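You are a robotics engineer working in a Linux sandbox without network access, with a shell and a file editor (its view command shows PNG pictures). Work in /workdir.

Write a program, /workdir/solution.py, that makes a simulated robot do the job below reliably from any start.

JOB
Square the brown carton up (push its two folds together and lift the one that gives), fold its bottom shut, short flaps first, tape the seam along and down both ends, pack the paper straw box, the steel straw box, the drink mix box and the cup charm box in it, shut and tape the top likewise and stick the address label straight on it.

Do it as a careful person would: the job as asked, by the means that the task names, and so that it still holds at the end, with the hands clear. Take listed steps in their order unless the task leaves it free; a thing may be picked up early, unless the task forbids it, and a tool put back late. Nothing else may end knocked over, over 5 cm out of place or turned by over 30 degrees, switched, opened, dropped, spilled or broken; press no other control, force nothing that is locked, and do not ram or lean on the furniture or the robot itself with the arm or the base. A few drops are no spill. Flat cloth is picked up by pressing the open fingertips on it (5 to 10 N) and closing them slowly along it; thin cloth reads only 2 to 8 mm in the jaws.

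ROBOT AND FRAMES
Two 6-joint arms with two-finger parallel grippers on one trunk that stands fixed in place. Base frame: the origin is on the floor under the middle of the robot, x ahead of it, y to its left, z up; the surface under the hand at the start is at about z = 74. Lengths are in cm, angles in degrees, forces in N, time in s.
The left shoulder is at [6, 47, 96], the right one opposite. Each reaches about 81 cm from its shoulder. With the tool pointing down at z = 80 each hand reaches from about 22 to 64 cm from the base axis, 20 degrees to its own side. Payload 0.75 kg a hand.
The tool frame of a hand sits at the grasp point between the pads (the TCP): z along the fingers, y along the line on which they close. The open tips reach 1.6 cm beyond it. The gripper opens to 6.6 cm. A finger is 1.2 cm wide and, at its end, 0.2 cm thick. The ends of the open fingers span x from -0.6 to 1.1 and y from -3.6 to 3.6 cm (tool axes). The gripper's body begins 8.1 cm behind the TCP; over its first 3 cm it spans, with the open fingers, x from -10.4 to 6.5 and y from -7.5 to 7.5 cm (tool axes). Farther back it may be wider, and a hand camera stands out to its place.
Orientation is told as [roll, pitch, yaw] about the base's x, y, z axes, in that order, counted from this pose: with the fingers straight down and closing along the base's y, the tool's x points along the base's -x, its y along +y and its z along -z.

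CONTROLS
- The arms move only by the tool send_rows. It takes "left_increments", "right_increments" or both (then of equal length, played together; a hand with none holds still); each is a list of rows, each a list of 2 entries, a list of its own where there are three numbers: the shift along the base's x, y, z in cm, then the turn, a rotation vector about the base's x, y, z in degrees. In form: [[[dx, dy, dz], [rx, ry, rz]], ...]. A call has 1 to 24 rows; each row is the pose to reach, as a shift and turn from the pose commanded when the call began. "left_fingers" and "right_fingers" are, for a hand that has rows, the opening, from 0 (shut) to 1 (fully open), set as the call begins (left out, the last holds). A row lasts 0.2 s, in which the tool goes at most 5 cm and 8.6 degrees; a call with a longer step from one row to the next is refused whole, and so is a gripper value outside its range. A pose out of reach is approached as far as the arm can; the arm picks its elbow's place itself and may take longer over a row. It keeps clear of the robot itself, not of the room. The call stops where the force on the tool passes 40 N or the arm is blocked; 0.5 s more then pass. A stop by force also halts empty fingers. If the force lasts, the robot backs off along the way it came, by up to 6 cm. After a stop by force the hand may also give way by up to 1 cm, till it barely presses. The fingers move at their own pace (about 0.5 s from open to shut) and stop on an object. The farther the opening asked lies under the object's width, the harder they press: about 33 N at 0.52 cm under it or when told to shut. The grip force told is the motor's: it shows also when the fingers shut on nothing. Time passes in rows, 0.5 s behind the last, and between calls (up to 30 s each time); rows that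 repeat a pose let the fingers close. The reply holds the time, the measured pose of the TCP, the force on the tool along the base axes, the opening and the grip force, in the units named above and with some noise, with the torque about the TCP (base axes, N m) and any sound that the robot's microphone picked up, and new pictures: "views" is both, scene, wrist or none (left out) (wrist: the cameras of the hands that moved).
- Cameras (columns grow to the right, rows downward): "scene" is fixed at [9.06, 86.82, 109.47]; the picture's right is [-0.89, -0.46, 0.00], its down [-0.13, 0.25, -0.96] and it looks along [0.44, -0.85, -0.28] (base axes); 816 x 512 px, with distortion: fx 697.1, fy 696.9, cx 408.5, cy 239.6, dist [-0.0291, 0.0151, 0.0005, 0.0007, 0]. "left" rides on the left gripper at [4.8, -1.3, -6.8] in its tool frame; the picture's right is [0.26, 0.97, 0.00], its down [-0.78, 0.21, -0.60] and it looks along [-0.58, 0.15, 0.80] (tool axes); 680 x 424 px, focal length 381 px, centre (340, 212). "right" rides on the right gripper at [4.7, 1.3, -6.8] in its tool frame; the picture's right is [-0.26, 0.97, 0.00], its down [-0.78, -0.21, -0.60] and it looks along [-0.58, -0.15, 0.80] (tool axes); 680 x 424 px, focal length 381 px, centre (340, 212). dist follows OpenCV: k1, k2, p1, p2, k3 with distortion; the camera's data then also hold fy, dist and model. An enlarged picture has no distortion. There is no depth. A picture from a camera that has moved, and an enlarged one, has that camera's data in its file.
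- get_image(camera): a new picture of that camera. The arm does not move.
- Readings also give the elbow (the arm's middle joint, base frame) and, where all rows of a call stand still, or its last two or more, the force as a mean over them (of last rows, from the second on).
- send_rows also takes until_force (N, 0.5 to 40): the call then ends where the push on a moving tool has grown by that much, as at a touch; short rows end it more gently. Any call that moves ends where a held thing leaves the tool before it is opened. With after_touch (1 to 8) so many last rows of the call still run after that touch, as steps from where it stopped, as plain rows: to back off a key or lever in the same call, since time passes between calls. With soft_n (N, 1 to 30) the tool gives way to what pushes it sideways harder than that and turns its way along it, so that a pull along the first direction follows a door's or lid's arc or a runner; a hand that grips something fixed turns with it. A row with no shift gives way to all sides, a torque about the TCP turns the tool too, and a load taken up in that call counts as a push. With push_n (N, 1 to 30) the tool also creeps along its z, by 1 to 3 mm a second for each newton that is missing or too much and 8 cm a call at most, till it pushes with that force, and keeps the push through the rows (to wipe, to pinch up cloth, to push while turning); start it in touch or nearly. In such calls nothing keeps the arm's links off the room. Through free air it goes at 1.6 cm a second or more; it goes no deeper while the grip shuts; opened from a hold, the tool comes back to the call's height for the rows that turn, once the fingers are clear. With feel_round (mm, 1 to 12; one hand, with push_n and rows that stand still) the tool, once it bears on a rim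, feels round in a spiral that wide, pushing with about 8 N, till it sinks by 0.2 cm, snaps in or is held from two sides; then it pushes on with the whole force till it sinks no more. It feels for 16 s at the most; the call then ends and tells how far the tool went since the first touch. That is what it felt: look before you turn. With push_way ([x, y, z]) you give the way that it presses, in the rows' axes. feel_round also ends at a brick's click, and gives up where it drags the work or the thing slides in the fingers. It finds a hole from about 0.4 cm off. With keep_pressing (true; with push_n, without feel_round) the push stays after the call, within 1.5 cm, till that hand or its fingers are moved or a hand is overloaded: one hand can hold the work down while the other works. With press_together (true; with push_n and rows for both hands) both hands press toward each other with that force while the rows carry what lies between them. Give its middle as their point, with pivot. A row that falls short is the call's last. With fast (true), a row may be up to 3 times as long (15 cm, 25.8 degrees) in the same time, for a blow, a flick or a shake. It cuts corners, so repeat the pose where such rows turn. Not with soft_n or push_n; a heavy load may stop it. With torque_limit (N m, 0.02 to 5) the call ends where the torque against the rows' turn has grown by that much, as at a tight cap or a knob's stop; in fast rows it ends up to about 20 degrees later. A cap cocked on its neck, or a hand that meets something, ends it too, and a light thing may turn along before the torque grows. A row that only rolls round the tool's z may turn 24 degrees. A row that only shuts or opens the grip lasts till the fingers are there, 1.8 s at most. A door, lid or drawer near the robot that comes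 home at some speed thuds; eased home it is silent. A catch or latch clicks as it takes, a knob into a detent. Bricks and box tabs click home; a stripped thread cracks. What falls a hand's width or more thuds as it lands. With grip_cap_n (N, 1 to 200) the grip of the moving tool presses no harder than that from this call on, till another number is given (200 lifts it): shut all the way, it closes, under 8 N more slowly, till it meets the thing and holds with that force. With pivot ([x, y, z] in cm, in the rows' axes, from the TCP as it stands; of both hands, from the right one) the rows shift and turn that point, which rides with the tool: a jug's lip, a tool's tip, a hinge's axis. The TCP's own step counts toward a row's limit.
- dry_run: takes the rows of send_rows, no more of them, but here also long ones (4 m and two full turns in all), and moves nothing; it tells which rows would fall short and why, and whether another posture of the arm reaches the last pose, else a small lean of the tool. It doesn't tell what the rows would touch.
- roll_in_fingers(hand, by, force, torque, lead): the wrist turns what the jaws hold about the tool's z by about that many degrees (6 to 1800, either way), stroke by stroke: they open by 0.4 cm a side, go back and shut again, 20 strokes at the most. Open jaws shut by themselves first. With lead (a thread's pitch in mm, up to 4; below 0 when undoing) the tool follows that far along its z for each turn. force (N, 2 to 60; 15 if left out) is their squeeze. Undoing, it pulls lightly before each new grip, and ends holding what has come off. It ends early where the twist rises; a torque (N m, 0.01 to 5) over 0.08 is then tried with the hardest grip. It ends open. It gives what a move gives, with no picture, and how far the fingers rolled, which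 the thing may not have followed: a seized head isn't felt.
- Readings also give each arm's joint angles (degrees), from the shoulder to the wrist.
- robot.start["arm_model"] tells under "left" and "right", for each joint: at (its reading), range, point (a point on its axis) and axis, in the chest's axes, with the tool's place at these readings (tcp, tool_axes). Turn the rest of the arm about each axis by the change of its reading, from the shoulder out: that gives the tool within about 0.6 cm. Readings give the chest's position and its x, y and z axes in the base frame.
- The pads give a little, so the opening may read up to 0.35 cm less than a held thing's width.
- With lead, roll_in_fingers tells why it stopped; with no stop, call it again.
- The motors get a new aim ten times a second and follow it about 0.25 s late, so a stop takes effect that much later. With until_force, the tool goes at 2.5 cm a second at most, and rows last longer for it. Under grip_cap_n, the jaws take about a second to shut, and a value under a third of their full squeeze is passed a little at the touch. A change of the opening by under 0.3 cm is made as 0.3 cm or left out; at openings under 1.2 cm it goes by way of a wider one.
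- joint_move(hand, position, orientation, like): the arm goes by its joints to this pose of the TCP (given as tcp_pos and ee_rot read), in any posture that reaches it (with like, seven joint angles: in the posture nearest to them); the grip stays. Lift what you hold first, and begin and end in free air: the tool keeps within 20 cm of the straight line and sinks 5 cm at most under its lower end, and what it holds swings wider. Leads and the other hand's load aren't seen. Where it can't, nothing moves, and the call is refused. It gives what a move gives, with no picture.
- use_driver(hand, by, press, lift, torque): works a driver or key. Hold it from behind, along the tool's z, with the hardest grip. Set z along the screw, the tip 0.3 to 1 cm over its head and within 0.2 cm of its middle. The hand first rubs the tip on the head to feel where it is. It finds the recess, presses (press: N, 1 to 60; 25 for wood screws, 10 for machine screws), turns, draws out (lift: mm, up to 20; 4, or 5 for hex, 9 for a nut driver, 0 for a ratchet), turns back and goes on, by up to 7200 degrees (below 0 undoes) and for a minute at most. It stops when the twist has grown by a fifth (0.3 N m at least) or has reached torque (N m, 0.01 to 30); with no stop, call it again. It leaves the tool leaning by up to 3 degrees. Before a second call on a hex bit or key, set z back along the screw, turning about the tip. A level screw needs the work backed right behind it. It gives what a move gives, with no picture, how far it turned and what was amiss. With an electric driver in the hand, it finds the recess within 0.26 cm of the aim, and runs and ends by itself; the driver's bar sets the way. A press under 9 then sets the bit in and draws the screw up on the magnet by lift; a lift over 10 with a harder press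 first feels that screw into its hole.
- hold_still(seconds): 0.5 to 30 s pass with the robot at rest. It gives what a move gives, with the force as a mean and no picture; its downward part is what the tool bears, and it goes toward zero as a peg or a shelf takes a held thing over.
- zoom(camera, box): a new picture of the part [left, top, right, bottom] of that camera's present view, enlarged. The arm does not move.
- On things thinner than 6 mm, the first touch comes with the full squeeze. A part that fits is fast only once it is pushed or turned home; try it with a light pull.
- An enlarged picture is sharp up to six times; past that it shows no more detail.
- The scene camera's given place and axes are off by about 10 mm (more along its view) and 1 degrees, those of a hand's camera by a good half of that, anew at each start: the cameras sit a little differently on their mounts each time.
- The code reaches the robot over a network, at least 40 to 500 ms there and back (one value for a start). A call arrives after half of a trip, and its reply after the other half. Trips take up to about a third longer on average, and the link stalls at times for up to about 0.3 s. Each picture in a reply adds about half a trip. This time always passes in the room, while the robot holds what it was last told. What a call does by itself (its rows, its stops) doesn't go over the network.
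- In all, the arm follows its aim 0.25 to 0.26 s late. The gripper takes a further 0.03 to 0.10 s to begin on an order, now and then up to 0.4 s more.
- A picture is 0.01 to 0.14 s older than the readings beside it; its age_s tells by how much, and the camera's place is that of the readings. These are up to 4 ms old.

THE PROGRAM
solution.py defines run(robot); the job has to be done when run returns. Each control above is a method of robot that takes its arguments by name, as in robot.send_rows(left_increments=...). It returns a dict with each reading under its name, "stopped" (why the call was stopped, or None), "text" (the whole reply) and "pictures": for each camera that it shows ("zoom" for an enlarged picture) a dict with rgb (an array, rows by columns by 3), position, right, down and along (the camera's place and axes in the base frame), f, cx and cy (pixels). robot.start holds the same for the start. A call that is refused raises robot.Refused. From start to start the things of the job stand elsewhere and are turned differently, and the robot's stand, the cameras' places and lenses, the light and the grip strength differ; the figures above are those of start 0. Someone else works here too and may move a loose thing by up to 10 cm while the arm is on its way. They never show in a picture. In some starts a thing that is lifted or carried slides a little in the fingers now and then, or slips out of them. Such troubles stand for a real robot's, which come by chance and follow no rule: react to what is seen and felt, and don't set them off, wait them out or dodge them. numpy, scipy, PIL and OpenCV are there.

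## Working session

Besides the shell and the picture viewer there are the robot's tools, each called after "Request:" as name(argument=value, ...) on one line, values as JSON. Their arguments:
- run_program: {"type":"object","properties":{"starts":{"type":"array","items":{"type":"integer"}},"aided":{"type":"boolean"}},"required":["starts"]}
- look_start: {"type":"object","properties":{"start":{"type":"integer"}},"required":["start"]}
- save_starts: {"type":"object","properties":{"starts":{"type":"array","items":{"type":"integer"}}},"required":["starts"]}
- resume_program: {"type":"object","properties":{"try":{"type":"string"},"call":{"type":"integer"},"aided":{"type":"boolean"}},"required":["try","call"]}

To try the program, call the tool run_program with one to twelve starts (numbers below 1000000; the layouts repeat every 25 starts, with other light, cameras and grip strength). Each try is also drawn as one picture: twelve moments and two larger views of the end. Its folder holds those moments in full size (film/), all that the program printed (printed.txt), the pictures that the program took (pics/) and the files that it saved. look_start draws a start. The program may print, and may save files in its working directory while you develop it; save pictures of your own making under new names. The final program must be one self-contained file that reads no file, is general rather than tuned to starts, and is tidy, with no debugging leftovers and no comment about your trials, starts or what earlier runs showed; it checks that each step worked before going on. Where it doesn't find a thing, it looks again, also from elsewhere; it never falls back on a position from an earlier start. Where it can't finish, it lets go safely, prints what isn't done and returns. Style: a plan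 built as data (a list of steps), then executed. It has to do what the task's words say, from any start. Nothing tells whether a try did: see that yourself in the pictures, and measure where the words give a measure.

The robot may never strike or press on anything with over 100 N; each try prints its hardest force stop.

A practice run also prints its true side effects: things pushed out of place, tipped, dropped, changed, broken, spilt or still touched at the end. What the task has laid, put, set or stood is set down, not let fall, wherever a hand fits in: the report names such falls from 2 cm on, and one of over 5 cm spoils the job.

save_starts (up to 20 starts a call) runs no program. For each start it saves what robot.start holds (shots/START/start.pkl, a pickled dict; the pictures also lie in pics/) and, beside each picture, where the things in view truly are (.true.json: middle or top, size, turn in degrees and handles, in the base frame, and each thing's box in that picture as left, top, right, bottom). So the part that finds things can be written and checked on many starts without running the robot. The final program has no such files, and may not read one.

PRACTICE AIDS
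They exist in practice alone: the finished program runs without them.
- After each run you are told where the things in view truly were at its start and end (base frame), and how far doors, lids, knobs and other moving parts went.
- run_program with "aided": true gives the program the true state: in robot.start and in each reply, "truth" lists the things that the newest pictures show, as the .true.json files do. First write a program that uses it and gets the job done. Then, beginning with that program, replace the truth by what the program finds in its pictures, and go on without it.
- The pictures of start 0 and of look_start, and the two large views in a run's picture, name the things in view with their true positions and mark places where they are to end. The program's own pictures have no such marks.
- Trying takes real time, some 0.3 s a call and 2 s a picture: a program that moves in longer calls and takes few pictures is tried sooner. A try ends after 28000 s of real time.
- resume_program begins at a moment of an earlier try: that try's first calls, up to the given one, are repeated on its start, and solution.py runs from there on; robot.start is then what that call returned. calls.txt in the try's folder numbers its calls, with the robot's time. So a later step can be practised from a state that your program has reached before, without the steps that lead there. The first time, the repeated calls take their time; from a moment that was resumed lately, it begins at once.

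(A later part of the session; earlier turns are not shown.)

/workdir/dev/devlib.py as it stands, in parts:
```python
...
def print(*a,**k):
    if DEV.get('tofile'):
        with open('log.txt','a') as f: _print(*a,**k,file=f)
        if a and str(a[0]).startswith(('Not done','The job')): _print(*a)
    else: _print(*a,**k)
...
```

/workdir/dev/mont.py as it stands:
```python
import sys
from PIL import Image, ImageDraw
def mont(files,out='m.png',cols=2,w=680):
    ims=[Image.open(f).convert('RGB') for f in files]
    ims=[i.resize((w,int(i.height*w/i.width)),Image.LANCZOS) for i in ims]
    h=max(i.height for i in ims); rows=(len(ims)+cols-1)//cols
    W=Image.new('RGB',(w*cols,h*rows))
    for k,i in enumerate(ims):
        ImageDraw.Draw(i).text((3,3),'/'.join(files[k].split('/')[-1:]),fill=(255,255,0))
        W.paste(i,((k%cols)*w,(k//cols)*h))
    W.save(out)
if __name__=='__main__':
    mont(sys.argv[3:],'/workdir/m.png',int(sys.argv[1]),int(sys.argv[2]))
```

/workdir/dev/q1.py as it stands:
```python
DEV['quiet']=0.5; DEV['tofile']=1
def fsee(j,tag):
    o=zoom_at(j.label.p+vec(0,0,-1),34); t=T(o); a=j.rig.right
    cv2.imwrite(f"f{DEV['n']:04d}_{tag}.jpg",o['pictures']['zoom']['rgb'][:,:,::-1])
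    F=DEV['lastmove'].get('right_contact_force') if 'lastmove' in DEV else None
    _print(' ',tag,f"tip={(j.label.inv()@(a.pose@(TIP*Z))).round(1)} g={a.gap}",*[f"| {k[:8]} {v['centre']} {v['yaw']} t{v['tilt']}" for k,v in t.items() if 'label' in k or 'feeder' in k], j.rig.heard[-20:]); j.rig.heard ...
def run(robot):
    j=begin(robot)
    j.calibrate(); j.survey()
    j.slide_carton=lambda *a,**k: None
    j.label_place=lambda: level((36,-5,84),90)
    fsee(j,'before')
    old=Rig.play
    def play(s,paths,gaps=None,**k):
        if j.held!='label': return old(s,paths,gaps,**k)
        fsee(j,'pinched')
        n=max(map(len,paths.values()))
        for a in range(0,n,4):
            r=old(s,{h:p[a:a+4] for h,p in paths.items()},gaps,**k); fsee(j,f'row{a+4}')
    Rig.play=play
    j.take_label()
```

Request:
run_program(starts=[1016,1009,411,413,417,424], aided=true)

```text
start 1016: the program ran to its end; ended at 198 s after 82 calls; force stops 0; side effects: parcel label is still touched; picture: runs/113_start1016/film.png
truly, at the start (base frame, cm): brown carton middle [44.0, 4.0, 74.2], turned -90.0 degrees; paper straw box middle [47.5, 45.4, 76.0], turned -5.0 degrees; brown carton inside top [39.8, 4.0, 81.3], turned -90.0 degrees; steel straw box middle [46.8, 38.2, 75.6], turned -5.0 degrees; drink mix box middle [51.3, 30.4, 76.2], turned -5.0 degrees; cup charm box middle [41.0, 31.3, 75.9], turned -5.0 degrees; address label middle [52.2, -26.4, 81.5], turned -86.0 degrees; red tape gun middle [42.9, -43.9, 76.9], turned -5.0 degrees; white goods tray middle [46.8, 38.1, 74.6], turned -95.0 degrees; brown carton left bottom flap middle [36.0, 7.5, 74.8], turned to 0.0 degrees (shut 90.0, open 0.0); brown carton left wall middle [44.0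, 7.6, 74.8], turned to 2.0 degrees (shut 90.0, open 0.0); brown carton front bottom flap middle [35.6, 4.0, 74.2], turned to 0.0 degrees (shut 90.0, open 0.0); brown carton left top flap middle [52.0, 7.6, 74.8], turned to 0.0 degrees (shut 90.0, open 0.0); brown carton front top flap middle [52.4, 4.1, 74.2], turned to 0.0 degrees (shut 90.0, open 0.0); label feeder middle [54.8, -26.2, 77.7], turned -86.0 degrees
truly, at the end (base frame, cm): brown carton middle [44.0, 4.0, 74.2], turned -90.0 degrees; paper straw box middle [47.5, 45.4, 76.0], turned -5.0 degrees; brown carton inside top [39.8, 4.0, 81.3], turned -90.0 degrees; steel straw box middle [46.8, 38.2, 75.6], turned -5.0 degrees; drink mix box middle [51.3, 30.4, 76.2], turned -5.0 degrees; cup charm box middle [41.0, 31.3, 75.9], turned -5.0 degrees; address label middle [48.6, -26.8, 93.0], turned -86.0 degrees; label feeder middle [54.8, -26.2, 77.7], turned -86.0 degrees; red tape gun middle [42.9, -43.9, 76.9], turned -5.0 degrees; brown carton back wall middle [44.0, -9.9, 75.1], turned to 178.0 degrees (shut 90.0, open 0.0); brown carton back top flap middle [52.4, -9.9, 75.1], turned to 0.0 degrees (shut 90.0, open 0.0); brown carton back bottom flap middle [35.7, -10.0, 75.1], turned to 0.0 degrees (shut 90.0, open 0.0); white goods tray middle [46.8, 38.1, 74.6], turned -95.0 degrees; brown carton front top flap middle [52.4, 4.1, 74.2], turned to 0.0 degrees (shut 90.0, open 0.0); brown carton front bottom flap middle [35.6, 4.0, 74.2], turned to 0.0 degrees (shut 90.0, open 0.0); brown carton left wall middle [44.0, 7.6, 74.8], turned to 2.0 degrees (shut 90.0, open 0.0)
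truly, parts that move: brown carton left bottom flap turns from 90 (shut) to 0 (open) degrees: 0 at the start, 0 to 0 on the way, 0 at the end; brown carton left wall turns from 90 (shut) to 0 (open) degrees: 2 at the start, 2 to 2 on the way, 2 at the end; brown carton front bottom flap turns from 90 (shut) to 0 (open) degrees: 0 at the start, 0 to 0 on the way, 0 at the end; brown carton left top flap turns from 90 (shut) to 0 (open) degrees: 0 at the start, 0 to 0 on the way, 0 at the end; brown carton front top flap turns from 90 (shut) to 0 (open) degrees: 0 at the start, 0 to 0 on the way, 0 at the end; brown carton back bottom flap turns from 90 (shut) to 0 (open) degrees: 0 at the start, 0 to 0 on the way, 0 at the end; brown carton back wall turns from 90 (shut) to 0 (open) degrees: 178 at the start, 178 to 178 on the way, 178 at the end; brown carton back top flap turns from 90 (shut) to 0 (open) degrees: 0 at the start, 0 to 0 on the way, 0 at the end
  before tip=[-24.1 -18.   24.8] g=6.59 | address  [52.2, -26.4, 81.5] -86.0 t0 | label fe [54.8, -26.2, 77.7] -86.0 t0 
  pinched tip=[-3.9 -0.6  0.5] g=0.0 | address  [52.3, -26.4, 82.1] -86.0 t0 | label fe [54.8, -26.2, 77.7] -86.0 t0 
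  row4 tip=[-5.6 -0.8  3.3] g=0.0 | address  [50.5, -26.8, 83.5] -86.0 t22 | label fe [54.8, -26.2, 77.7] -86.0 t0 
  row8 tip=[-6.3 -0.8  6.8] g=0.0 | address  [49.3, -26.9, 86.1] -86.0 t35 | label fe [54.8, -26.2, 77.7] -86.0 t0 
  row12 tip=[-6.7 -0.7 10.2] g=0.0 | address  [48.9, -26.8, 89.5] -86.0 t34 | label fe [54.8, -26.2, 77.7] -86.0 t0 
  row16 tip=[-7.1 -0.6 13.7] g=0.0 | address  [48.6, -26.8, 92.9] -86.0 t34 | label fe [54.8, -26.2, 77.7] -86.0 t0

start 1009: the program ran to its end; ended at 168 s after 82 calls; force stops 0; side effects: parcel label is still touched; picture: runs/113_start1009/film.png
truly, at the start (base frame, cm): brown carton middle [42.4, -5.9, 74.2], turned -82.0 degrees; paper straw box middle [46.2, 36.5, 76.0], turned -7.0 degrees; brown carton inside top [38.3, -6.5, 81.3], turned -82.0 degrees; steel straw box middle [45.3, 29.3, 75.6], turned -7.0 degrees; drink mix box middle [49.5, 21.3, 76.2], turned -7.0 degrees; cup charm box middle [39.2, 22.6, 75.9], turned -7.0 degrees; address label middle [51.0, -36.4, 81.5], turned -93.0 degrees; brown carton back bottom flap middle [36.1, -20.9, 75.1], turned to 0.0 degrees (shut 90.0, open 0.0); brown carton back wall middle [44.4, -19.8, 75.1], turned to 178.0 degrees (shut 90.0, open 0.0); white goods tray middle [45.2, 29.2, 74.6], turned -97.0 degrees; brown carton front bottom flap middle [34.1, -7.1, 74.2], turned to 0.0 degrees (shut 90.0, open 0.0); brown carton left bottom flap middle [34.0, -3.6, 74.8], turned to 0.0 degrees (shut 90.0, open 0.0); brown carton back top flap middle [52.7, -18.6, 75.1], turned to 0.0 degrees (shut 90.0, open 0.0); brown carton left wall middle [41.9, -2.4, 74.8], turned to 2.0 degrees (shut 90.0, open 0.0); brown carton front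 top flap middle [50.7, -4.7, 74.2], turned to 0.0 degrees (shut 90.0, open 0.0); brown carton left top flap middle [49.8, -1.3, 74.8], turned to 0.0 degrees (shut 90.0, open 0.0)
truly, at the end (base frame, cm): brown carton middle [42.4, -5.9, 74.2], turned -82.0 degrees; paper straw box middle [46.2, 36.5, 76.0], turned -7.0 degrees; brown carton inside top [38.3, -6.5, 81.3], turned -82.0 degrees; steel straw box middle [45.3, 29.3, 75.6], turned -7.0 degrees; drink mix box middle [49.5, 21.3, 76.2], turned -7.0 degrees; cup charm box middle [39.2, 22.6, 75.9], turned -7.0 degrees; address label middle [47.2, -36.1, 92.4], turned -93.0 degrees; label feeder middle [53.6, -36.5, 77.7], turned -93.0 degrees; red tape gun middle [45.2, -55.1, 76.9], turned 16.0 degrees; brown carton back bottom flap middle [36.1, -20.9, 75.1], turned to 0.0 degrees (shut 90.0, open 0.0); brown carton back wall middle [44.4, -19.8, 75.1], turned to 178.0 degrees (shut 90.0, open 0.0); brown carton back top flap middle [52.7, -18.6, 75.1], turned to 0.0 degrees (shut 90.0, open 0.0); brown carton front bottom flap middle [34.1, -7.1, 74.2], turned to 0.0 degrees (shut 90.0, open 0.0); brown carton front top flap middle [50.7, -4.7, 74.2], turned to 0.0 degrees (shut 90.0, open 0.0); brown carton left bottom flap middle [34.0, -3.6, 74.8], turned to 0.0 degrees (shut 90.0, open 0.0); brown carton left wall middle [41.9, -2.4, 74.8], turned to 2.0 degrees (shut 90.0, open 0.0)
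truly, parts that move: brown carton back bottom flap turns from 90 (shut) to 0 (open) degrees: 0 at the start, 0 to 0 on the way, 0 at the end; brown carton back wall turns from 90 (shut) to 0 (open) degrees: 178 at the start, 178 to 178 on the way, 178 at the end; brown carton front bottom flap turns from 90 (shut) to 0 (open) degrees: 0 at the start, 0 to 0 on the way, 0 at the end; brown carton left bottom flap turns from 90 (shut) to 0 (open) degrees: 0 at the start, 0 to 0 on the way, 0 at the end; brown carton back top flap turns from 90 (shut) to 0 (open) degrees: 0 at the start, 0 to 0 on the way, 0 at the end; brown carton left wall turns from 90 (shut) to 0 (open) degrees: 2 at the start, 2 to 2 on the way, 2 at the end; brown carton front top flap turns from 90 (shut) to 0 (open) degrees: 0 at the start, 0 to 0 on the way, 0 at the end; brown carton left top flap turns from 90 (shut) to 0 (open) degrees: 0 at the start, 0 to 0 on the way, 0 at the end
  before tip=[-20.2 -11.1  24.9] g=6.6 | address  [51.0, -36.4, 81.5] -93.0 t0 | label fe [53.6, -36.5, 77.7] -93.0 t0 
  pinched tip=[-4.1 -0.3  0.7] g=0.02 | address  [51.2, -36.4, 82.1] -93.0 t0 | label fe [53.6, -36.5, 77.7] -93.0 t0 
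  row4 tip=[-5.9 -0.4  2.9] g=0.0 | address  [49.2, -36.4, 83.3] -94.0 t19 | label fe [53.6, -36.5, 77.7] -93.0 t0 
  row8 tip=[-6.7 -0.4  6.3] g=0.0 | address  [47.8, -36.2, 85.4] -93.0 t35 | label fe [53.6, -36.5, 77.7] -93.0 t0 
  row12 tip=[-7.1 -0.3  9.9] g=0.0 | address  [47.5, -36.2, 89.1] -93.0 t34 | label fe [53.6, -36.5, 77.7] -93.0 t0 
  row16 tip=[-7.4 -0.3 13.4] g=0.0 | address  [47.2, -36.1, 92.4] -93.0 t35 | label fe [53.6, -36.5, 77.7] -93.0 t0

start 411: the program ran to its end; ended at 155 s after 80 calls; force stops 0; side effects: parcel label is still touched; picture: runs/113_start411/film.png
truly, at the start (base frame, cm): brown carton middle [44.8, -5.4, 74.2], turned -83.0 degrees; paper straw box middle [44.8, 35.1, 76.0], turned 10.0 degrees; brown carton inside top [40.6, -5.9, 81.3], turned -83.0 degrees; steel straw box middle [46.0, 28.0, 75.6], turned 10.0 degrees; drink mix box middle [52.4, 21.6, 76.2], turned 10.0 degrees; cup charm box middle [42.2, 19.8, 75.9], turned 10.0 degrees; address label middle [51.8, -36.9, 81.5], turned -84.0 degrees; white goods tray middle [46.0, 27.9, 74.6], turned -80.0 degrees; brown carton back bottom flap middle [38.2, -20.3, 75.1], turned to 0.0 degrees (shut 90.0, open 0.0); brown carton front bottom flap middle [36.5, -6.4, 74.2], turned to 0.0 degrees (shut 90.0, open 0.0); brown carton left bottom flap middle [36.5, -2.8, 74.8], turned to 0.0 degrees (shut 90.0, open 0.0); brown carton back wall middle [46.5, -19.2, 75.1], turned to 178.0 degrees (shut 90.0, open 0.0); brown carton left wall middle [44.4, -1.9, 74.8], turned to 2.0 degrees (shut 90.0, open 0.0); brown carton back top flap middle [54.8, -18.2, 75.1], turned to 0.0 degrees (shut 90.0, open 0.0); brown carton front top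 flap middle [53.1, -4.3, 74.2], turned to 0.0 degrees (shut 90.0, open 0.0); brown carton left top flap middle [52.3, -0.9, 74.8], turned to 0.0 degrees (shut 90.0, open 0.0)
truly, at the end (base frame, cm): brown carton middle [44.8, -5.4, 74.2], turned -83.0 degrees; paper straw box middle [44.8, 35.1, 76.0], turned 10.0 degrees; brown carton inside top [40.6, -5.9, 81.3], turned -83.0 degrees; steel straw box middle [46.0, 28.0, 75.6], turned 10.0 degrees; drink mix box middle [52.4, 21.6, 76.2], turned 10.0 degrees; cup charm box middle [42.2, 19.8, 75.9], turned 10.0 degrees; address label middle [48.0, -37.1, 92.6], turned -84.0 degrees; label feeder middle [54.4, -36.7, 77.7], turned -84.0 degrees; red tape gun middle [44.7, -52.0, 76.9], turned -1.0 degrees; brown carton back bottom flap middle [38.2, -20.3, 75.1], turned to 0.0 degrees (shut 90.0, open 0.0); brown carton back wall middle [46.5, -19.2, 75.1], turned to 178.0 degrees (shut 90.0, open 0.0); brown carton back top flap middle [54.8, -18.2, 75.1], turned to 0.0 degrees (shut 90.0, open 0.0); brown carton front bottom flap middle [36.5, -6.4, 74.2], turned to 0.0 degrees (shut 90.0, open 0.0); brown carton front top flap middle [53.1, -4.3, 74.2], turned to 0.0 degrees (shut 90.0, open 0.0); brown carton left bottom flap middle [36.5, -2.8, 74.8], turned to 0.0 degrees (shut 90.0, open 0.0); white goods tray middle [46.0, 27.9, 74.6], turned -80.0 degrees
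truly, parts that move: brown carton back bottom flap turns from 90 (shut) to 0 (open) degrees: 0 at the start, 0 to 0 on the way, 0 at the end; brown carton front bottom flap turns from 90 (shut) to 0 (open) degrees: 0 at the start, 0 to 0 on the way, 0 at the end; brown carton left bottom flap turns from 90 (shut) to 0 (open) degrees: 0 at the start, 0 to 0 on the way, 0 at the end; brown carton back wall turns from 90 (shut) to 0 (open) degrees: 178 at the start, 178 to 178 on the way, 178 at the end; brown carton left wall turns from 90 (shut) to 0 (open) degrees: 2 at the start, 2 to 2 on the way, 2 at the end; brown carton back top flap turns from 90 (shut) to 0 (open) degrees: 0 at the start, 0 to 0 on the way, 0 at the end; brown carton front top flap turns from 90 (shut) to 0 (open) degrees: 0 at the start, 0 to 0 on the way, 0 at the end; brown carton left top flap turns from 90 (shut) to 0 (open) degrees: 0 at the start, 0 to 0 on the way, 0 at the end
  before tip=[-23.   -7.1  24.8] g=6.6 | address  [51.8, -36.9, 81.5] -84.0 t0 | label fe [54.4, -36.7, 77.7] -84.0 t0 
  pinched tip=[-3.9 -0.5  0.7] g=0.0 | address  [51.9, -36.9, 82.1] -84.0 t0 | label fe [54.4, -36.7, 77.7] -84.0 t0 
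  row4 tip=[-5.8 -0.6  2.9] g=0.0 | address  [49.9, -37.2, 83.2] -84.0 t18 | label fe [54.4, -36.7, 77.7] -84.0 t0 
  row8 tip=[-6.4 -0.6  6.4] g=0.0 | address  [48.7, -37.3, 85.5] -84.0 t34 | label fe [54.4, -36.7, 77.7] -84.0 t0 
  row12 tip=[-6.9 -0.5  9.9] g=0.0 | address  [48.2, -37.3, 89.0] -84.0 t34 | label fe [54.4, -36.7, 77.7] -84.0 t0 
  row16 tip=[-7.2 -0.4 13.5] g=0.0 | address  [48.0, -37.1, 92.6] -84.0 t34 | label fe [54.4, -36.7, 77.7] -84.0 t0

start 413: the program ran to its end; ended at 156 s after 83 calls; force stops 0; side effects: parcel label is still touched; picture: runs/113_start413/film.png
truly, at the start (base frame, cm): brown carton middle [46.0, -6.5, 74.2], turned -75.0 degrees; paper straw box middle [42.8, 36.5, 76.0], turned -4.0 degrees; brown carton inside top [41.9, -7.6, 81.3], turned -75.0 degrees; steel straw box middle [42.4, 29.3, 75.6], turned -4.0 degrees; drink mix box middle [47.1, 21.6, 76.2], turned -4.0 degrees; cup charm box middle [36.7, 22.2, 75.9], turned -4.0 degrees; address label middle [52.9, -37.4, 81.5], turned -88.0 degrees; white goods tray middle [42.4, 29.2, 74.6], turned -94.0 degrees; brown carton left bottom flap middle [37.3, -5.2, 74.8], turned to 0.0 degrees (shut 90.0, open 0.0); brown carton front bottom flap middle [37.9, -8.7, 74.2], turned to 0.0 degrees (shut 90.0, open 0.0); brown carton back bottom flap middle [41.5, -22.2, 75.1], turned to 0.0 degrees (shut 90.0, open 0.0); brown carton left wall middle [45.0, -3.1, 74.8], turned to 2.0 degrees (shut 90.0, open 0.0); brown carton back wall middle [49.6, -20.0, 75.1], turned to 178.0 degrees (shut 90.0, open 0.0); brown carton left top flap middle [52.8, -1.1, 74.8], turned to 0.0 degrees (shut 90.0, open 0.0); brown carton front top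 flap middle [54.1, -4.4, 74.2], turned to 0.0 degrees (shut 90.0, open 0.0); brown carton back top flap middle [57.7, -17.9, 75.1], turned to 0.0 degrees (shut 90.0, open 0.0)
truly, at the end (base frame, cm): brown carton middle [46.0, -6.5, 74.2], turned -75.0 degrees; paper straw box middle [42.8, 36.5, 76.0], turned -4.0 degrees; brown carton inside top [41.9, -7.6, 81.3], turned -75.0 degrees; steel straw box middle [42.4, 29.3, 75.6], turned -4.0 degrees; drink mix box middle [47.1, 21.6, 76.2], turned -4.0 degrees; cup charm box middle [36.7, 22.2, 75.9], turned -4.0 degrees; address label middle [49.2, -37.7, 92.5], turned -89.0 degrees; label feeder middle [55.5, -37.3, 77.7], turned -88.0 degrees; red tape gun middle [44.2, -52.5, 76.9], turned -3.0 degrees; brown carton back bottom flap middle [41.5, -22.2, 75.1], turned to 0.0 degrees (shut 90.0, open 0.0); brown carton back wall middle [49.6, -20.0, 75.1], turned to 178.0 degrees (shut 90.0, open 0.0); brown carton back top flap middle [57.7, -17.9, 75.1], turned to 0.0 degrees (shut 90.0, open 0.0); brown carton front bottom flap middle [37.9, -8.7, 74.2], turned to 0.0 degrees (shut 90.0, open 0.0); brown carton left bottom flap middle [37.3, -5.2, 74.8], turned to 0.0 degrees (shut 90.0, open 0.0); white goods tray middle [42.4, 29.2, 74.6], turned -94.0 degrees; brown carton left wall middle [45.0, -3.1, 74.8], turned to 2.0 degrees (shut 90.0, open 0.0)
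truly, parts that move: brown carton left bottom flap turns from 90 (shut) to 0 (open) degrees: 0 at the start, 0 to 0 on the way, 0 at the end; brown carton front bottom flap turns from 90 (shut) to 0 (open) degrees: 0 at the start, 0 to 0 on the way, 0 at the end; brown carton back bottom flap turns from 90 (shut) to 0 (open) degrees: 0 at the start, 0 to 0 on the way, 0 at the end; brown carton left wall turns from 90 (shut) to 0 (open) degrees: 2 at the start, 2 to 2 on the way, 2 at the end; brown carton back wall turns from 90 (shut) to 0 (open) degrees: 178 at the start, 178 to 178 on the way, 178 at the end; brown carton left top flap turns from 90 (shut) to 0 (open) degrees: 0 at the start, 0 to 0 on the way, 0 at the end; brown carton front top flap turns from 90 (shut) to 0 (open) degrees: 0 at the start, 0 to 0 on the way, 0 at the end; brown carton back top flap turns from 90 (shut) to 0 (open) degrees: 0 at the start, 0 to 0 on the way, 0 at the end
  before tip=[-23.3  -7.6  24.8] g=6.6 | address  [52.9, -37.4, 81.5] -88.0 t0 | label fe [55.5, -37.3, 77.7] -88.0 t0 
  pinched tip=[-3.9 -0.5  0.6] g=0.0 | address  [53.1, -37.4, 82.1] -89.0 t0 | label fe [55.5, -37.3, 77.7] -88.0 t0 
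  row4 tip=[-5.8 -0.7  2.7] g=0.0 | address  [51.0, -37.8, 83.2] -89.0 t18 | label fe [55.5, -37.3, 77.7] -88.0 t0 
  row8 tip=[-6.6 -0.7  6.3] g=0.0 | address  [49.7, -37.8, 85.4] -90.0 t34 | label fe [55.5, -37.3, 77.7] -88.0 t0 
  row12 tip=[-6.9 -0.6  9.8] g=0.0 | address  [49.3, -37.7, 88.9] -89.0 t35 | label fe [55.5, -37.3, 77.7] -88.0 t0 
  row16 tip=[-7.1 -0.6 13.3] g=0.0 | address  [49.2, -37.7, 92.5] -89.0 t34 | label fe [55.5, -37.3, 77.7] -88.0 t0

start 417: the program ran to its end; ended at 170 s after 79 calls; force stops 0; side effects: parcel label is still touched; picture: runs/113_start417/film.png
truly, at the start (base frame, cm): brown carton middle [43.2, -5.4, 74.2], turned -96.0 degrees; paper straw box middle [42.7, 35.7, 76.0], turned 2.0 degrees; brown carton inside top [39.0, -4.9, 81.3], turned -96.0 degrees; steel straw box middle [43.0, 28.5, 75.6], turned 2.0 degrees; drink mix box middle [48.4, 21.2, 76.2], turned 2.0 degrees; cup charm box middle [38.0, 20.9, 75.9], turned 2.0 degrees; address label middle [53.3, -37.6, 81.5], turned -87.0 degrees; brown carton back bottom flap middle [33.3, -18.3, 75.1], turned to 0.0 degrees (shut 90.0, open 0.0); brown carton front bottom flap middle [34.9, -4.4, 74.2], turned to 0.0 degrees (shut 90.0, open 0.0); brown carton back wall middle [41.6, -19.3, 75.1], turned to 178.0 degrees (shut 90.0, open 0.0); brown carton left bottom flap middle [35.7, -1.0, 74.8], turned to 0.0 degrees (shut 90.0, open 0.0); brown carton right bottom flap middle [33.3, -21.9, 74.4], turned to -0.0 degrees (shut 90.0, open 0.0); brown carton left wall middle [43.6, -1.9, 74.8], turned to 2.0 degrees (shut 90.0, open 0.0); white goods tray middle [43.0, 28.4, 74.6], turned -88.0 degrees; brown carton back top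 flap middle [50.0, -20.2, 75.1], turned to 0.0 degrees (shut 90.0, open 0.0); brown carton front top flap middle [51.5, -6.3, 74.2], turned to 0.0 degrees (shut 90.0, open 0.0)
truly, at the end (base frame, cm): brown carton middle [43.2, -5.4, 74.2], turned -96.0 degrees; paper straw box middle [42.7, 35.7, 76.0], turned 2.0 degrees; brown carton inside top [39.0, -4.9, 81.3], turned -96.0 degrees; steel straw box middle [43.0, 28.5, 75.6], turned 2.0 degrees; drink mix box middle [48.4, 21.2, 76.2], turned 2.0 degrees; cup charm box middle [38.0, 20.9, 75.9], turned 2.0 degrees; address label middle [49.6, -37.7, 92.6], turned -87.0 degrees; label feeder middle [55.9, -37.4, 77.7], turned -87.0 degrees; red tape gun middle [42.8, -52.4, 76.9], turned 2.0 degrees; brown carton back top flap middle [50.0, -20.2, 75.1], turned to 0.0 degrees (shut 90.0, open 0.0); brown carton back wall middle [41.6, -19.3, 75.1], turned to 178.0 degrees (shut 90.0, open 0.0); brown carton right bottom flap middle [33.3, -21.9, 74.4], turned to -0.0 degrees (shut 90.0, open 0.0); brown carton back bottom flap middle [33.3, -18.3, 75.1], turned to 0.0 degrees (shut 90.0, open 0.0); brown carton front top flap middle [51.5, -6.3, 74.2], turned to 0.0 degrees (shut 90.0, open 0.0); white goods tray middle [43.0, 28.4, 74.6], turned -88.0 degrees; brown carton front bottom flap middle [34.9, -4.4, 74.2], turned to 0.0 degrees (shut 90.0, open 0.0)
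truly, parts that move: brown carton back bottom flap turns from 90 (shut) to 0 (open) degrees: 0 at the start, 0 to 0 on the way, 0 at the end; brown carton front bottom flap turns from 90 (shut) to 0 (open) degrees: 0 at the start, 0 to 0 on the way, 0 at the end; brown carton back wall turns from 90 (shut) to 0 (open) degrees: 178 at the start, 178 to 178 on the way, 178 at the end; brown carton left bottom flap turns from 90 (shut) to 0 (open) degrees: 0 at the start, 0 to 0 on the way, 0 at the end; brown carton right bottom flap turns from 90 (shut) to 0 (open) degrees: -0 at the start, -0 to -0 on the way, -0 at the end; brown carton left wall turns from 90 (shut) to 0 (open) degrees: 2 at the start, 2 to 2 on the way, 2 at the end; brown carton back top flap turns from 90 (shut) to 0 (open) degrees: 0 at the start, 0 to 0 on the way, 0 at the end; brown carton front top flap turns from 90 (shut) to 0 (open) degrees: 0 at the start, 0 to 0 on the way, 0 at the end
  before tip=[-24.1  -7.1  24.8] g=6.61 | address  [53.3, -37.6, 81.5] -87.0 t0 | label fe [55.9, -37.4, 77.7] -87.0 t0 
  pinched tip=[-3.9 -0.4  0.5] g=0.0 | address  [53.5, -37.5, 82.1] -87.0 t0 | label fe [55.9, -37.4, 77.7] -87.0 t0 
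  row4 tip=[-5.9 -0.6  2.6] g=0.0 | address  [51.3, -37.9, 83.2] -87.0 t18 | label fe [55.9, -37.4, 77.7] -87.0 t0 
  row8 tip=[-6.4 -0.7  6.1] g=0.0 | address  [50.2, -38.0, 85.4] -87.0 t35 | label fe [55.9, -37.4, 77.7] -87.0 t0 
  row12 tip=[-6.9 -0.5  9.6] g=0.0 | address  [49.7, -37.8, 88.9] -87.0 t34 | label fe [55.9, -37.4, 77.7] -87.0 t0 
  row16 tip=[-7.  -0.5 13.3] g=0.0 | address  [49.6, -37.7, 92.6] -87.0 t34 | label fe [55.9, -37.4, 77.7] -87.0 t0

start 424: the program ran to its end; ended at 155 s after 80 calls; force stops 0; side effects: parcel label is still touched; picture: runs/113_start424/film.png
truly, at the start (base frame, cm): brown carton middle [46.5, -1.0, 74.2], turned -87.0 degrees; paper straw box middle [40.2, 40.7, 76.0], turned 16.0 degrees; brown carton inside top [42.3, -1.2, 81.3], turned -87.0 degrees; steel straw box middle [42.1, 33.7, 75.6], turned 16.0 degrees; drink mix box middle [49.1, 28.0, 76.2], turned 16.0 degrees; cup charm box middle [39.1, 25.2, 75.9], turned 16.0 degrees; address label middle [52.0, -32.2, 81.5], turned -93.0 degrees; white goods tray middle [42.1, 33.6, 74.6], turned -74.0 degrees; brown carton left bottom flap middle [38.4, 2.2, 74.8], turned to 0.0 degrees (shut 90.0, open 0.0); brown carton front bottom flap middle [38.2, -1.4, 74.2], turned to 0.0 degrees (shut 90.0, open 0.0); brown carton back bottom flap middle [38.8, -15.3, 75.1], turned to 0.0 degrees (shut 90.0, open 0.0); brown carton left wall middle [46.4, 2.5, 74.8], turned to 2.0 degrees (shut 90.0, open 0.0); brown carton back wall middle [47.2, -14.9, 75.1], turned to 178.0 degrees (shut 90.0, open 0.0); brown carton left top flap middle [54.4, 2.9, 74.8], turned to 0.0 degrees (shut 90.0, open 0.0); brown carton front top flap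 middle [54.9, -0.6, 74.2], turned to 0.0 degrees (shut 90.0, open 0.0); brown carton back top flap middle [55.6, -14.6, 75.1], turned to 0.0 degrees (shut 90.0, open 0.0)
truly, at the end (base frame, cm): brown carton middle [46.5, -1.0, 74.2], turned -87.0 degrees; paper straw box middle [40.2, 40.7, 76.0], turned 16.0 degrees; brown carton inside top [42.3, -1.2, 81.3], turned -87.0 degrees; steel straw box middle [42.1, 33.7, 75.6], turned 16.0 degrees; drink mix box middle [49.1, 28.0, 76.2], turned 16.0 degrees; cup charm box middle [39.1, 25.2, 75.9], turned 16.0 degrees; address label middle [48.1, -32.2, 92.8], turned -93.0 degrees; label feeder middle [54.6, -32.4, 77.7], turned -93.0 degrees; red tape gun middle [46.3, -47.5, 76.9], turned 3.0 degrees; brown carton back bottom flap middle [38.8, -15.3, 75.1], turned to 0.0 degrees (shut 90.0, open 0.0); brown carton back wall middle [47.2, -14.9, 75.1], turned to 178.0 degrees (shut 90.0, open 0.0); brown carton back top flap middle [55.6, -14.6, 75.1], turned to 0.0 degrees (shut 90.0, open 0.0); brown carton front bottom flap middle [38.2, -1.4, 74.2], turned to 0.0 degrees (shut 90.0, open 0.0); white goods tray middle [42.1, 33.6, 74.6], turned -74.0 degrees; brown carton front top flap middle [54.9, -0.6, 74.2], turned to 0.0 degrees (shut 90.0, open 0.0); brown carton left bottom flap middle [38.4, 2.2, 74.8], turned to 0.0 degrees (shut 90.0, open 0.0)
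truly, parts that move: brown carton left bottom flap turns from 90 (shut) to 0 (open) degrees: 0 at the start, 0 to 0 on the way, 0 at the end; brown carton front bottom flap turns from 90 (shut) to 0 (open) degrees: 0 at the start, 0 to 0 on the way, 0 at the end; brown carton back bottom flap turns from 90 (shut) to 0 (open) degrees: 0 at the start, 0 to 0 on the way, 0 at the end; brown carton left wall turns from 90 (shut) to 0 (open) degrees: 2 at the start, 2 to 2 on the way, 2 at the end; brown carton back wall turns from 90 (shut) to 0 (open) degrees: 178 at the start, 178 to 178 on the way, 178 at the end; brown carton left top flap turns from 90 (shut) to 0 (open) degrees: 0 at the start, 0 to 0 on the way, 0 at the end; brown carton front top flap turns from 90 (shut) to 0 (open) degrees: 0 at the start, 0 to 0 on the way, 0 at the end; brown carton back top flap turns from 90 (shut) to 0 (open) degrees: 0 at the start, 0 to 0 on the way, 0 at the end
  before tip=[-21.2 -15.   24.6] g=6.6 | address  [52.0, -32.2, 81.5] -93.0 t0 | label fe [54.6, -32.4, 77.7] -93.0 t0 
  pinched tip=[-3.9 -0.5  0.7] g=0.0 | address  [52.1, -32.2, 82.1] -93.0 t0 | label fe [54.6, -32.4, 77.7] -93.0 t0 
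  row4 tip=[-5.8 -0.6  3.1] g=0.0 | address  [50.0, -32.3, 83.4] -93.0 t20 | label fe [54.6, -32.4, 77.7] -93.0 t0 
  row8 tip=[-6.5 -0.7  6.6] g=0.0 | address  [48.7, -32.4, 85.8] -93.0 t35 | label fe [54.6, -32.4, 77.7] -93.0 t0 
  row12 tip=[-7.  -0.7  9.7] g=0.0 | address  [48.2, -32.4, 88.9] -93.0 t35 | label fe [54.6, -32.4, 77.7] -93.0 t0 
  row16 tip=[-7.2 -0.5 13.6] g=0.0 | address  [48.1, -32.2, 92.8] -93.0 t34 | label fe [54.6, -32.4, 77.7] -93.0 t0
```

```bash
cd /workdir; tail -85 runs/112_start1016/calls.txt | awk '{printf "%s:%s:%s ", $1,$2,substr($4,1,4)}'; echo; ls runs/112_start1016/pics | grep png | tail -22 | tr '\n' ' '; echo; grep -n "^==" runs/111_start324/log.txt | tail -8; sed -n '/take_label/,/sight_label/p' runs/111_start324/log.txt | cut -c1-160; grep -E "take_label|slide_carton" runs/111_start324/trace.txt | tail -16 | cut -c1-170
```

```text
716:1680.7:send 717:1683.3:send 718:1683.7:get_ 719:1684.4:get_ 720:1686.1:send 721:1688.4:send 722:1689.7:send 723:1691.0:send 724:1692.3:send 725:1694.2:send 726:1697.8:send 727:1699.8:send 728:1701.2:send 729:1703.3:send 730:1707.2:send 731:1707.7:get_ 732:1712.0:send 733:1712.5:get_ 734:1718.3:send 735:1719.9:send 736:1722.7:send 737:1723.1:get_ 738:1724.7:send 739:1728.6:join 740:1730.7:send 741:1731.2:get_ 742:1733.4:send 743:1734.8:send 744:1736.5:send 745:1738.4:send 746:1742.6:send 747:1748.0:send 748:1749.3:send 749:1754.1:send 750:1754.5:get_ 751:1758.6:send 752:1759.0:get_ 753:1759.8:get_ 754:1762.2:send 755:1763.5:send 756:1764.9:send 757:1768.5:send 758:1774.0:send 759:1775.3:send 760:1776.8:send 761:1778.1:send 762:1779.5:send 763:1784.4:send 764:1786.1:send 765:1789.0:send 766:1791.3:send 767:1793.0:send 768:1794.2:send 769:1798.4:join 770:1800.1:send 771:1802.0:send 772:1803.8:send 773:1809.3:send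 774:1814.5:send 775:1819.8:send 776:1825.2:send 777:1828.3:send 778:1830.2:send 779:1835.6:send 780:1840.9:send 781:1846.2:send 782:1851.5:send 783:1854.8:send 784:1856.7:send 785:1862.1:send 786:1867.4:send 787:1872.7:send 788:1878.0:send 789:1881.1:send 790:1882.6:send 791:1885.9:send 792:1886.4:get_ 793:1889.7:send 794:1890.1:get_ 795:1895.3:send 796:1895.8:get_ 797:1897.4:send 798:1898.8:send 799:1904.2:send 800:1909.3:send 
716_left.png 717_left.png 720_left.png 723_left.png 726_left.png 771_right.png 773_left.png 775_right.png 777_left.png 779_right.png 782_left.png 783_right.png 795_left.png 798_right.png 802_right.png 806_right.png 815_left.png 817_left.png 818_left.png 858_left.png 860_right.png 862_left.png 
162:== fetch_gun #685 cpu=67
164:== take_label #685 cpu=67
169:== sight_label #714 cpu=69
171:== stick_label #720 cpu=69
175:== press_label #736 cpu=70
177:== check_label #757 cpu=70
180:== withdraw #764 cpu=71
181:== park #766 cpu=71
== take_label #685 cpu=67
glance #689 sup=0.72 p=[ 38.1 -17.5  79. ] yaw=92 ez=1.00 o=84 b=80,90,92,90 t=95,90,89,90 ERR=[ 0.1 -0.1 -0. ][ 0. -0. -0.] o-3 ft5
carton #703 sup=0.63 p=[ 36.8 -10.1  79. ] yaw=87 ez=1.00 o=87 b=80,90,92,90 t=95,90,89,90 ERR=[ 0.1 -0.1 -0. ][-0.  0. -0.] o-1 ft5
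label #706 sup=0.84 p=[ 52.  -32.2  81.5] yaw=-3.0  err=[-0. -0.  0.] -0.0
hover #710 sup=0.52 p=[ 52.  -32.1  81.5] yaw=-3.4
== sight_label #714 cpu=69
568 send slide_carton:1404 works:1923 | [36.7 -1.8 94.1] F[ 1 -2 -6] g6.59 | [ 36.2 -34.2  93.6] F[ 0 -1 -4] g6.59
690 send approach:1058 slide_carton:1395 | [37.4 -1.1 94.1] F[ 8 -8 -1] g6.59 | [ 38.  -33.5  93.6] F[ 5 -1 -2] g6.56
691 send slide_carton:1397 take_label:1776 | [37.4 -3.1 82.6] F[-6  6  7] g6.59 | [ 37.1 -31.5  82.4] F[ 3 -1  4] g6.56
692 send settle:410 slide_carton:1398 | [37.5 -3.  82.6] F[-1  2  5] g6.59 | [ 37.  -31.4  82.2] F[-7 -1  3] g6.56
693 send settle:410 slide_carton:1398 | [37.5 -3.  82.6] F[-2  2  4] g6.59 | [ 37.1 -31.3  82.3] F[-2  0 -2] g6.56
694 send slide_carton:1399 take_label:1776 | [37.5 -4.8 82.6] F[-7  8  6] g6.59 | [ 37.4 -29.5  82.4] F[-5 -2  0] g6.56
695 send slide_carton:1400 take_label:1776 | [37.7 -4.9 82.7] F[-6 15  4] g6.59 | [ 37.5 -29.3  82.8] F[-4 -9 -3] g6.56
696 send slide_carton:1401 take_label:1776 | [37.2  2.3 82.8] F[  6   1 -10] g6.59 | [ 36.1 -22.2  83. ] F[-1 -9 -3] g6.56
697 send slide_carton:1402 take_label:1776 | [37.1  2.4 82.6] F[ 6 -4 -8] g6.59 | [ 36.2 -22.1  82.8] F[ 1 -1 -3] g6.56
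698 send slide_carton:1403 take_label:1776 | [36.8  4.8 82.5] F[ 5 -5 -9] g6.59 | [ 35.9 -24.6  82.7] F[ 7  2 -5] g6.56
699 send slide_carton:1404 take_label:1776 | [36.7  6.  94. ] F[ 0  0 -6] g6.59 | [ 36.2 -26.3  93.6] F[ 0  1 -6] g6.56
704 send travel:375 take_label:1777 | [ 29.5  46.2 108.2] F[ 5 -2  4] g6.59 | [ 23.5 -29.8 111.4] F[ 2  0 -3] g6.56
711 send take_label:1779 works:1923 | [ 29.4  46.2 108.1] F[3 0 0] g6.59 | [ 42.  -30.4  84. ] F[-4 -2  6] g2.78
712 send take_label:1781 works:1923 | [ 29.4  46.2 108.1] F[3 0 1] g6.59 | [ 45.9 -30.4  82.5] F[-5 -2  5] g2.78
713 send take_label:1782 works:1923 | [ 29.4  46.2 108.1] F[ 2 -1  1] g6.59 | [ 46.  -30.4  83.1] F[-10  -5   8] g0.0
714 send take_label:1784 works:1923 | [ 29.4  46.2 108.1] F[2 0 0] g6.59 | [ 43.  -30.8  95.9] F[ 1  0 -7] g0.0
```

```bash
cd /workdir; cat > solution.py <<'E'
import numpy as np, cv2
def run(robot):
    s=robot.start; print(s['right_tcp_pos'],s['right_finger_gap'],s['right_ee_rot'])
    p=robot.get_image(camera='scene')['pictures']['scene']
    d=np.array([49,-26.4,81.])-p['position']; z=d@p['along']; u,v=p['cx']+p['f']*(d@p['right'])/z,p['cy']+p['f']*(d@p['down'])/z
    def see(tag):
        o=robot.zoom(camera='scene',box=[int(u-80),int(v-50),int(u+80),int(v+50)])
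        cv2.imwrite(f'f_{tag}.jpg',o['pictures']['zoom']['rgb'][:,:,::-1])
        print(tag,*[f"| {t['name']} {t['centre']} {t['yaw']} t{t['tilt']} {t['size']}" for t in o['truth'] if 'label' in t['name']])
    see('0'); o=robot.get_image(camera='right'); cv2.imwrite('f_w.jpg',o['pictures']['right']['rgb'][:,:,::-1])
    for k,w in enumerate([(-1.5,0,1.8),(-.5,0,2.6),(-.5,0,2.6),(-.25,0,3),(-.25,0,3)]):
        o=robot.send_rows(right_increments=[[[w[0]*f,0,w[2]*f],[0,0,0]] for f in (1/3,2/3,1)]); print(o['right_tcp_pos'],o['right_contact_force'],o['right_finger_gap'],[l for l in o['text'].splitlines() if l.startswith('heard')]); see(str(k+1))
E
```

```text
(no output)
```

Request:
resume_program(try="112_start1016", call=745, aided=true)

```text
start 1016: the program ran to its end; ended at 1751 s after 13 calls; force stops 0; side effects: parcel label is still touched; picture: runs/114_start1016/film.png
truly, at the start (base frame, cm): brown carton middle [44.0, 4.0, 74.2], turned -90.0 degrees; paper straw box middle [47.5, 45.4, 76.0], turned -5.0 degrees; brown carton inside top [39.8, 4.0, 81.3], turned -90.0 degrees; steel straw box middle [46.8, 38.2, 75.6], turned -5.0 degrees; drink mix box middle [51.3, 30.4, 76.2], turned -5.0 degrees; cup charm box middle [41.0, 31.3, 75.9], turned -5.0 degrees; address label middle [52.2, -26.4, 81.5], turned -86.0 degrees; red tape gun middle [42.9, -43.9, 76.9], turned -5.0 degrees; white goods tray middle [46.8, 38.1, 74.6], turned -95.0 degrees; brown carton left bottom flap middle [36.0, 7.5, 74.8], turned to 0.0 degrees (shut 90.0, open 0.0); brown carton left wall middle [44.0, 7.6, 74.8], turned to 2.0 degrees (shut 90.0, open 0.0); brown carton front bottom flap middle [35.6, 4.0, 74.2], turned to 0.0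 degrees (shut 90.0, open 0.0); brown carton left top flap middle [52.0, 7.6, 74.8], turned to 0.0 degrees (shut 90.0, open 0.0); brown carton front top flap middle [52.4, 4.1, 74.2], turned to 0.0 degrees (shut 90.0, open 0.0); label feeder middle [54.8, -26.2, 77.7], turned -86.0 degrees
truly, at the end (base frame, cm): brown carton middle [46.2, -4.2, 79.0], turned -90.0 degrees; paper straw box middle [35.6, -4.4, 76.3], turned -91.0 degrees; steel straw box middle [41.8, -4.7, 75.9], turned -90.0 degrees; drink mix box middle [42.1, -4.6, 78.9], turned -88.0 degrees; cup charm box middle [35.9, -4.6, 79.4], turned -91.0 degrees; address label middle [49.0, -26.9, 91.3], turned -85.0 degrees; label feeder middle [51.0, -27.3, 77.7], turned -86.0 degrees; brown carton right wall middle [39.0, -14.9, 79.0], turned to 90.0 degrees (shut 90.0, open 0.0); red tape gun middle [42.5, -43.4, 76.9], turned -6.0 degrees; brown carton front top flap middle [42.6, -4.3, 83.8], turned to 90.2 degrees (shut 90.0, open 0.0); brown carton back top flap middle [35.4, -4.2, 83.8], turned to 90.3 degrees (shut 90.0, open 0.0); brown carton back wall middle [31.8, -4.2, 79.0], turned to 90.0 degrees (shut 90.0, open 0.0); brown carton front bottom flap middle [42.6, -4.3, 74.2], turned to 90.0 degrees (shut 90.0, open 0.0); brown carton back bottom flap middle [35.4, -4.2, 74.2], turned to 90.0 degrees (shut 90.0, open 0.0); brown carton left top flap middle [39.0, 2.9, 83.4], turned to 90.0 degrees (shut 90.0, open 0.0); brown carton left wall middle [39.0, 6.4, 79.0], turned to 90.0 degrees (shut 90.0, open 0.0)
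truly, parts that move: brown carton left bottom flap turns from 90 (shut) to 0 (open) degrees: 0 at the start, 0 to 133 on the way, 89.7 at the end; brown carton left wall turns from 90 (shut) to 0 (open) degrees: 2 at the start, 2 to 135 on the way, 90 at the end; brown carton front bottom flap turns from 90 (shut) to 0 (open) degrees: 0 at the start, 0 to 90.3 on the way, 90 at the end; brown carton left top flap turns from 90 (shut) to 0 (open) degrees: 0 at the start, 0 to 133.9 on the way, 90 at the end; brown carton front top flap turns from 90 (shut) to 0 (open) degrees: 0 at the start, -89.1 to 90.3 on the way, 90.2 at the end; brown carton back bottom flap turns from 90 (shut) to 0 (open) degrees: 0 at the start, -1.3 to 90.3 on the way, 90 at the end; brown carton back wall turns from 90 (shut) to 0 (open) degrees: 178 at the start, 45 to 178 on the way, 90 at the end; brown carton back top flap turns from 90 (shut) to 0 (open) degrees: 0 at the start, -110.3 to 90.3 on the way, 90.3 at the end
[47.5, -27.43, 82.17] 0.46 [70.4, -3.6, -83.0]
0 | address label [52.2, -26.6, 81.7] -85.0 t0 [7.6, 11.4, 0.0] | label feeder [54.8, -26.3, 77.7] -85.0 t0 [12.0, 11.8, 7.5]
[46.22, -27.84, 82.27] [12.7, 4.7, -23.6] 0.51 []
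1 | address label [50.9, -27.0, 81.8] -85.0 t0 [7.6, 11.4, 0.0] | label feeder [53.5, -26.8, 77.7] -85.0 t0 [12.0, 11.8, 7.5]
[45.51, -28.18, 84.33] [11.4, 5.4, -26.6] 0.32 []
2 | address label [50.2, -27.4, 83.1] -85.0 t11 [7.6, 11.4, 0.0] | label feeder [52.0, -27.2, 78.8] -85.0 t11 [12.0, 11.8, 7.5]
[45.38, -27.45, 88.66] [5.3, 2.3, -7.9] 0.0 []
3 | address label [49.6, -26.7, 85.7] -85.0 t35 [7.6, 11.4, 0.0] | label feeder [51.0, -27.3, 77.7] -86.0 t0 [12.0, 11.8, 7.5]
[45.08, -27.47, 91.69] [4.9, 4.0, -6.6] 0.0 []
4 | address label [49.3, -26.6, 88.8] -85.0 t36 [7.6, 11.4, 0.0] | label feeder [51.0, -27.3, 77.7] -86.0 t0 [12.0, 11.8, 7.5]
[44.67, -27.71, 94.19] [-0.4, -2.0, -6.7] 0.0 []
5 | address label [48.9, -26.9, 91.2] -85.0 t36 [7.6, 11.4, 0.0] | label feeder [51.0, -27.3, 77.7] -86.0 t0 [12.0, 11.8, 7.5]
```

```bash
cd /workdir; cp keep/final1.py solution.py; python3 dev/mont.py 2 700 runs/114_start1016/f_0.jpg runs/114_start1016/f_2.jpg runs/114_start1016/f_w.jpg runs/114_start1016/f_3.jpg; grep -h "take_label:178[24]\|take_label:17[78][0-9]" runs/111_*/trace.txt | awk '{print $NF}' | tr '\n' ' '
```

```text
g6.56 g6.56 g6.56 g6.56 g6.56 g6.56 g6.56 g6.56 g6.56 g2.78 g2.78 g0.0 g0.0 g6.58 g6.58 g6.58 g6.55 g6.58 g6.58 g6.58 g6.58 g6.58 g2.77 g2.77 g2.77 g2.77 g0.0 g0.0 g6.58 g6.58 g6.58 g6.58 g6.58 g6.58 g6.58 g6.58 g2.77 g2.77 g2.77 g2.77 g0.0 g0.0 g6.57 g6.57 g6.57 g6.57 g6.57 g6.57 g6.57 g6.57 g6.57 g2.77 g2.77 g2.77 g2.77 g0.01 g0.0 g6.58 g6.58 g6.58 g6.58 g6.58 g6.58 g6.58 g6.58 g6.58 g2.76 g2.76 g2.76 g2.76 g0.03 g0.0 g6.6 g6.6 g6.6 g6.6 g6.6 g6.6 g6.6 g6.6 g2.79 g2.79 g2.79 g0.17 g0.03 g6.57 g6.57 g6.57 g6.57 g6.57 g6.57 g6.57 g6.57 g2.77 g2.77 g2.77 g2.77 g0.0 g0.0 g6.57 g6.57 g6.57 g6.57 g6.57 g6.57 g6.57 g6.57 g2.77 g2.77 g2.77 g0.0 g0.0 g6.56 g6.56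 g6.56 g6.56 g6.56 g6.56 g6.56 g6.56 g2.76 g2.76 g2.76 g2.76 g0.0 g0.0 g6.56 g6.56 g6.56 g6.56 g6.56 g6.56 g6.56 g6.56 g2.76 g2.76 g0.0 g0.0 g6.56 g6.56 g6.56 g6.56 g6.56 g6.56 g6.56 g6.56 g2.78 g2.78 g0.0 g0.0 
```

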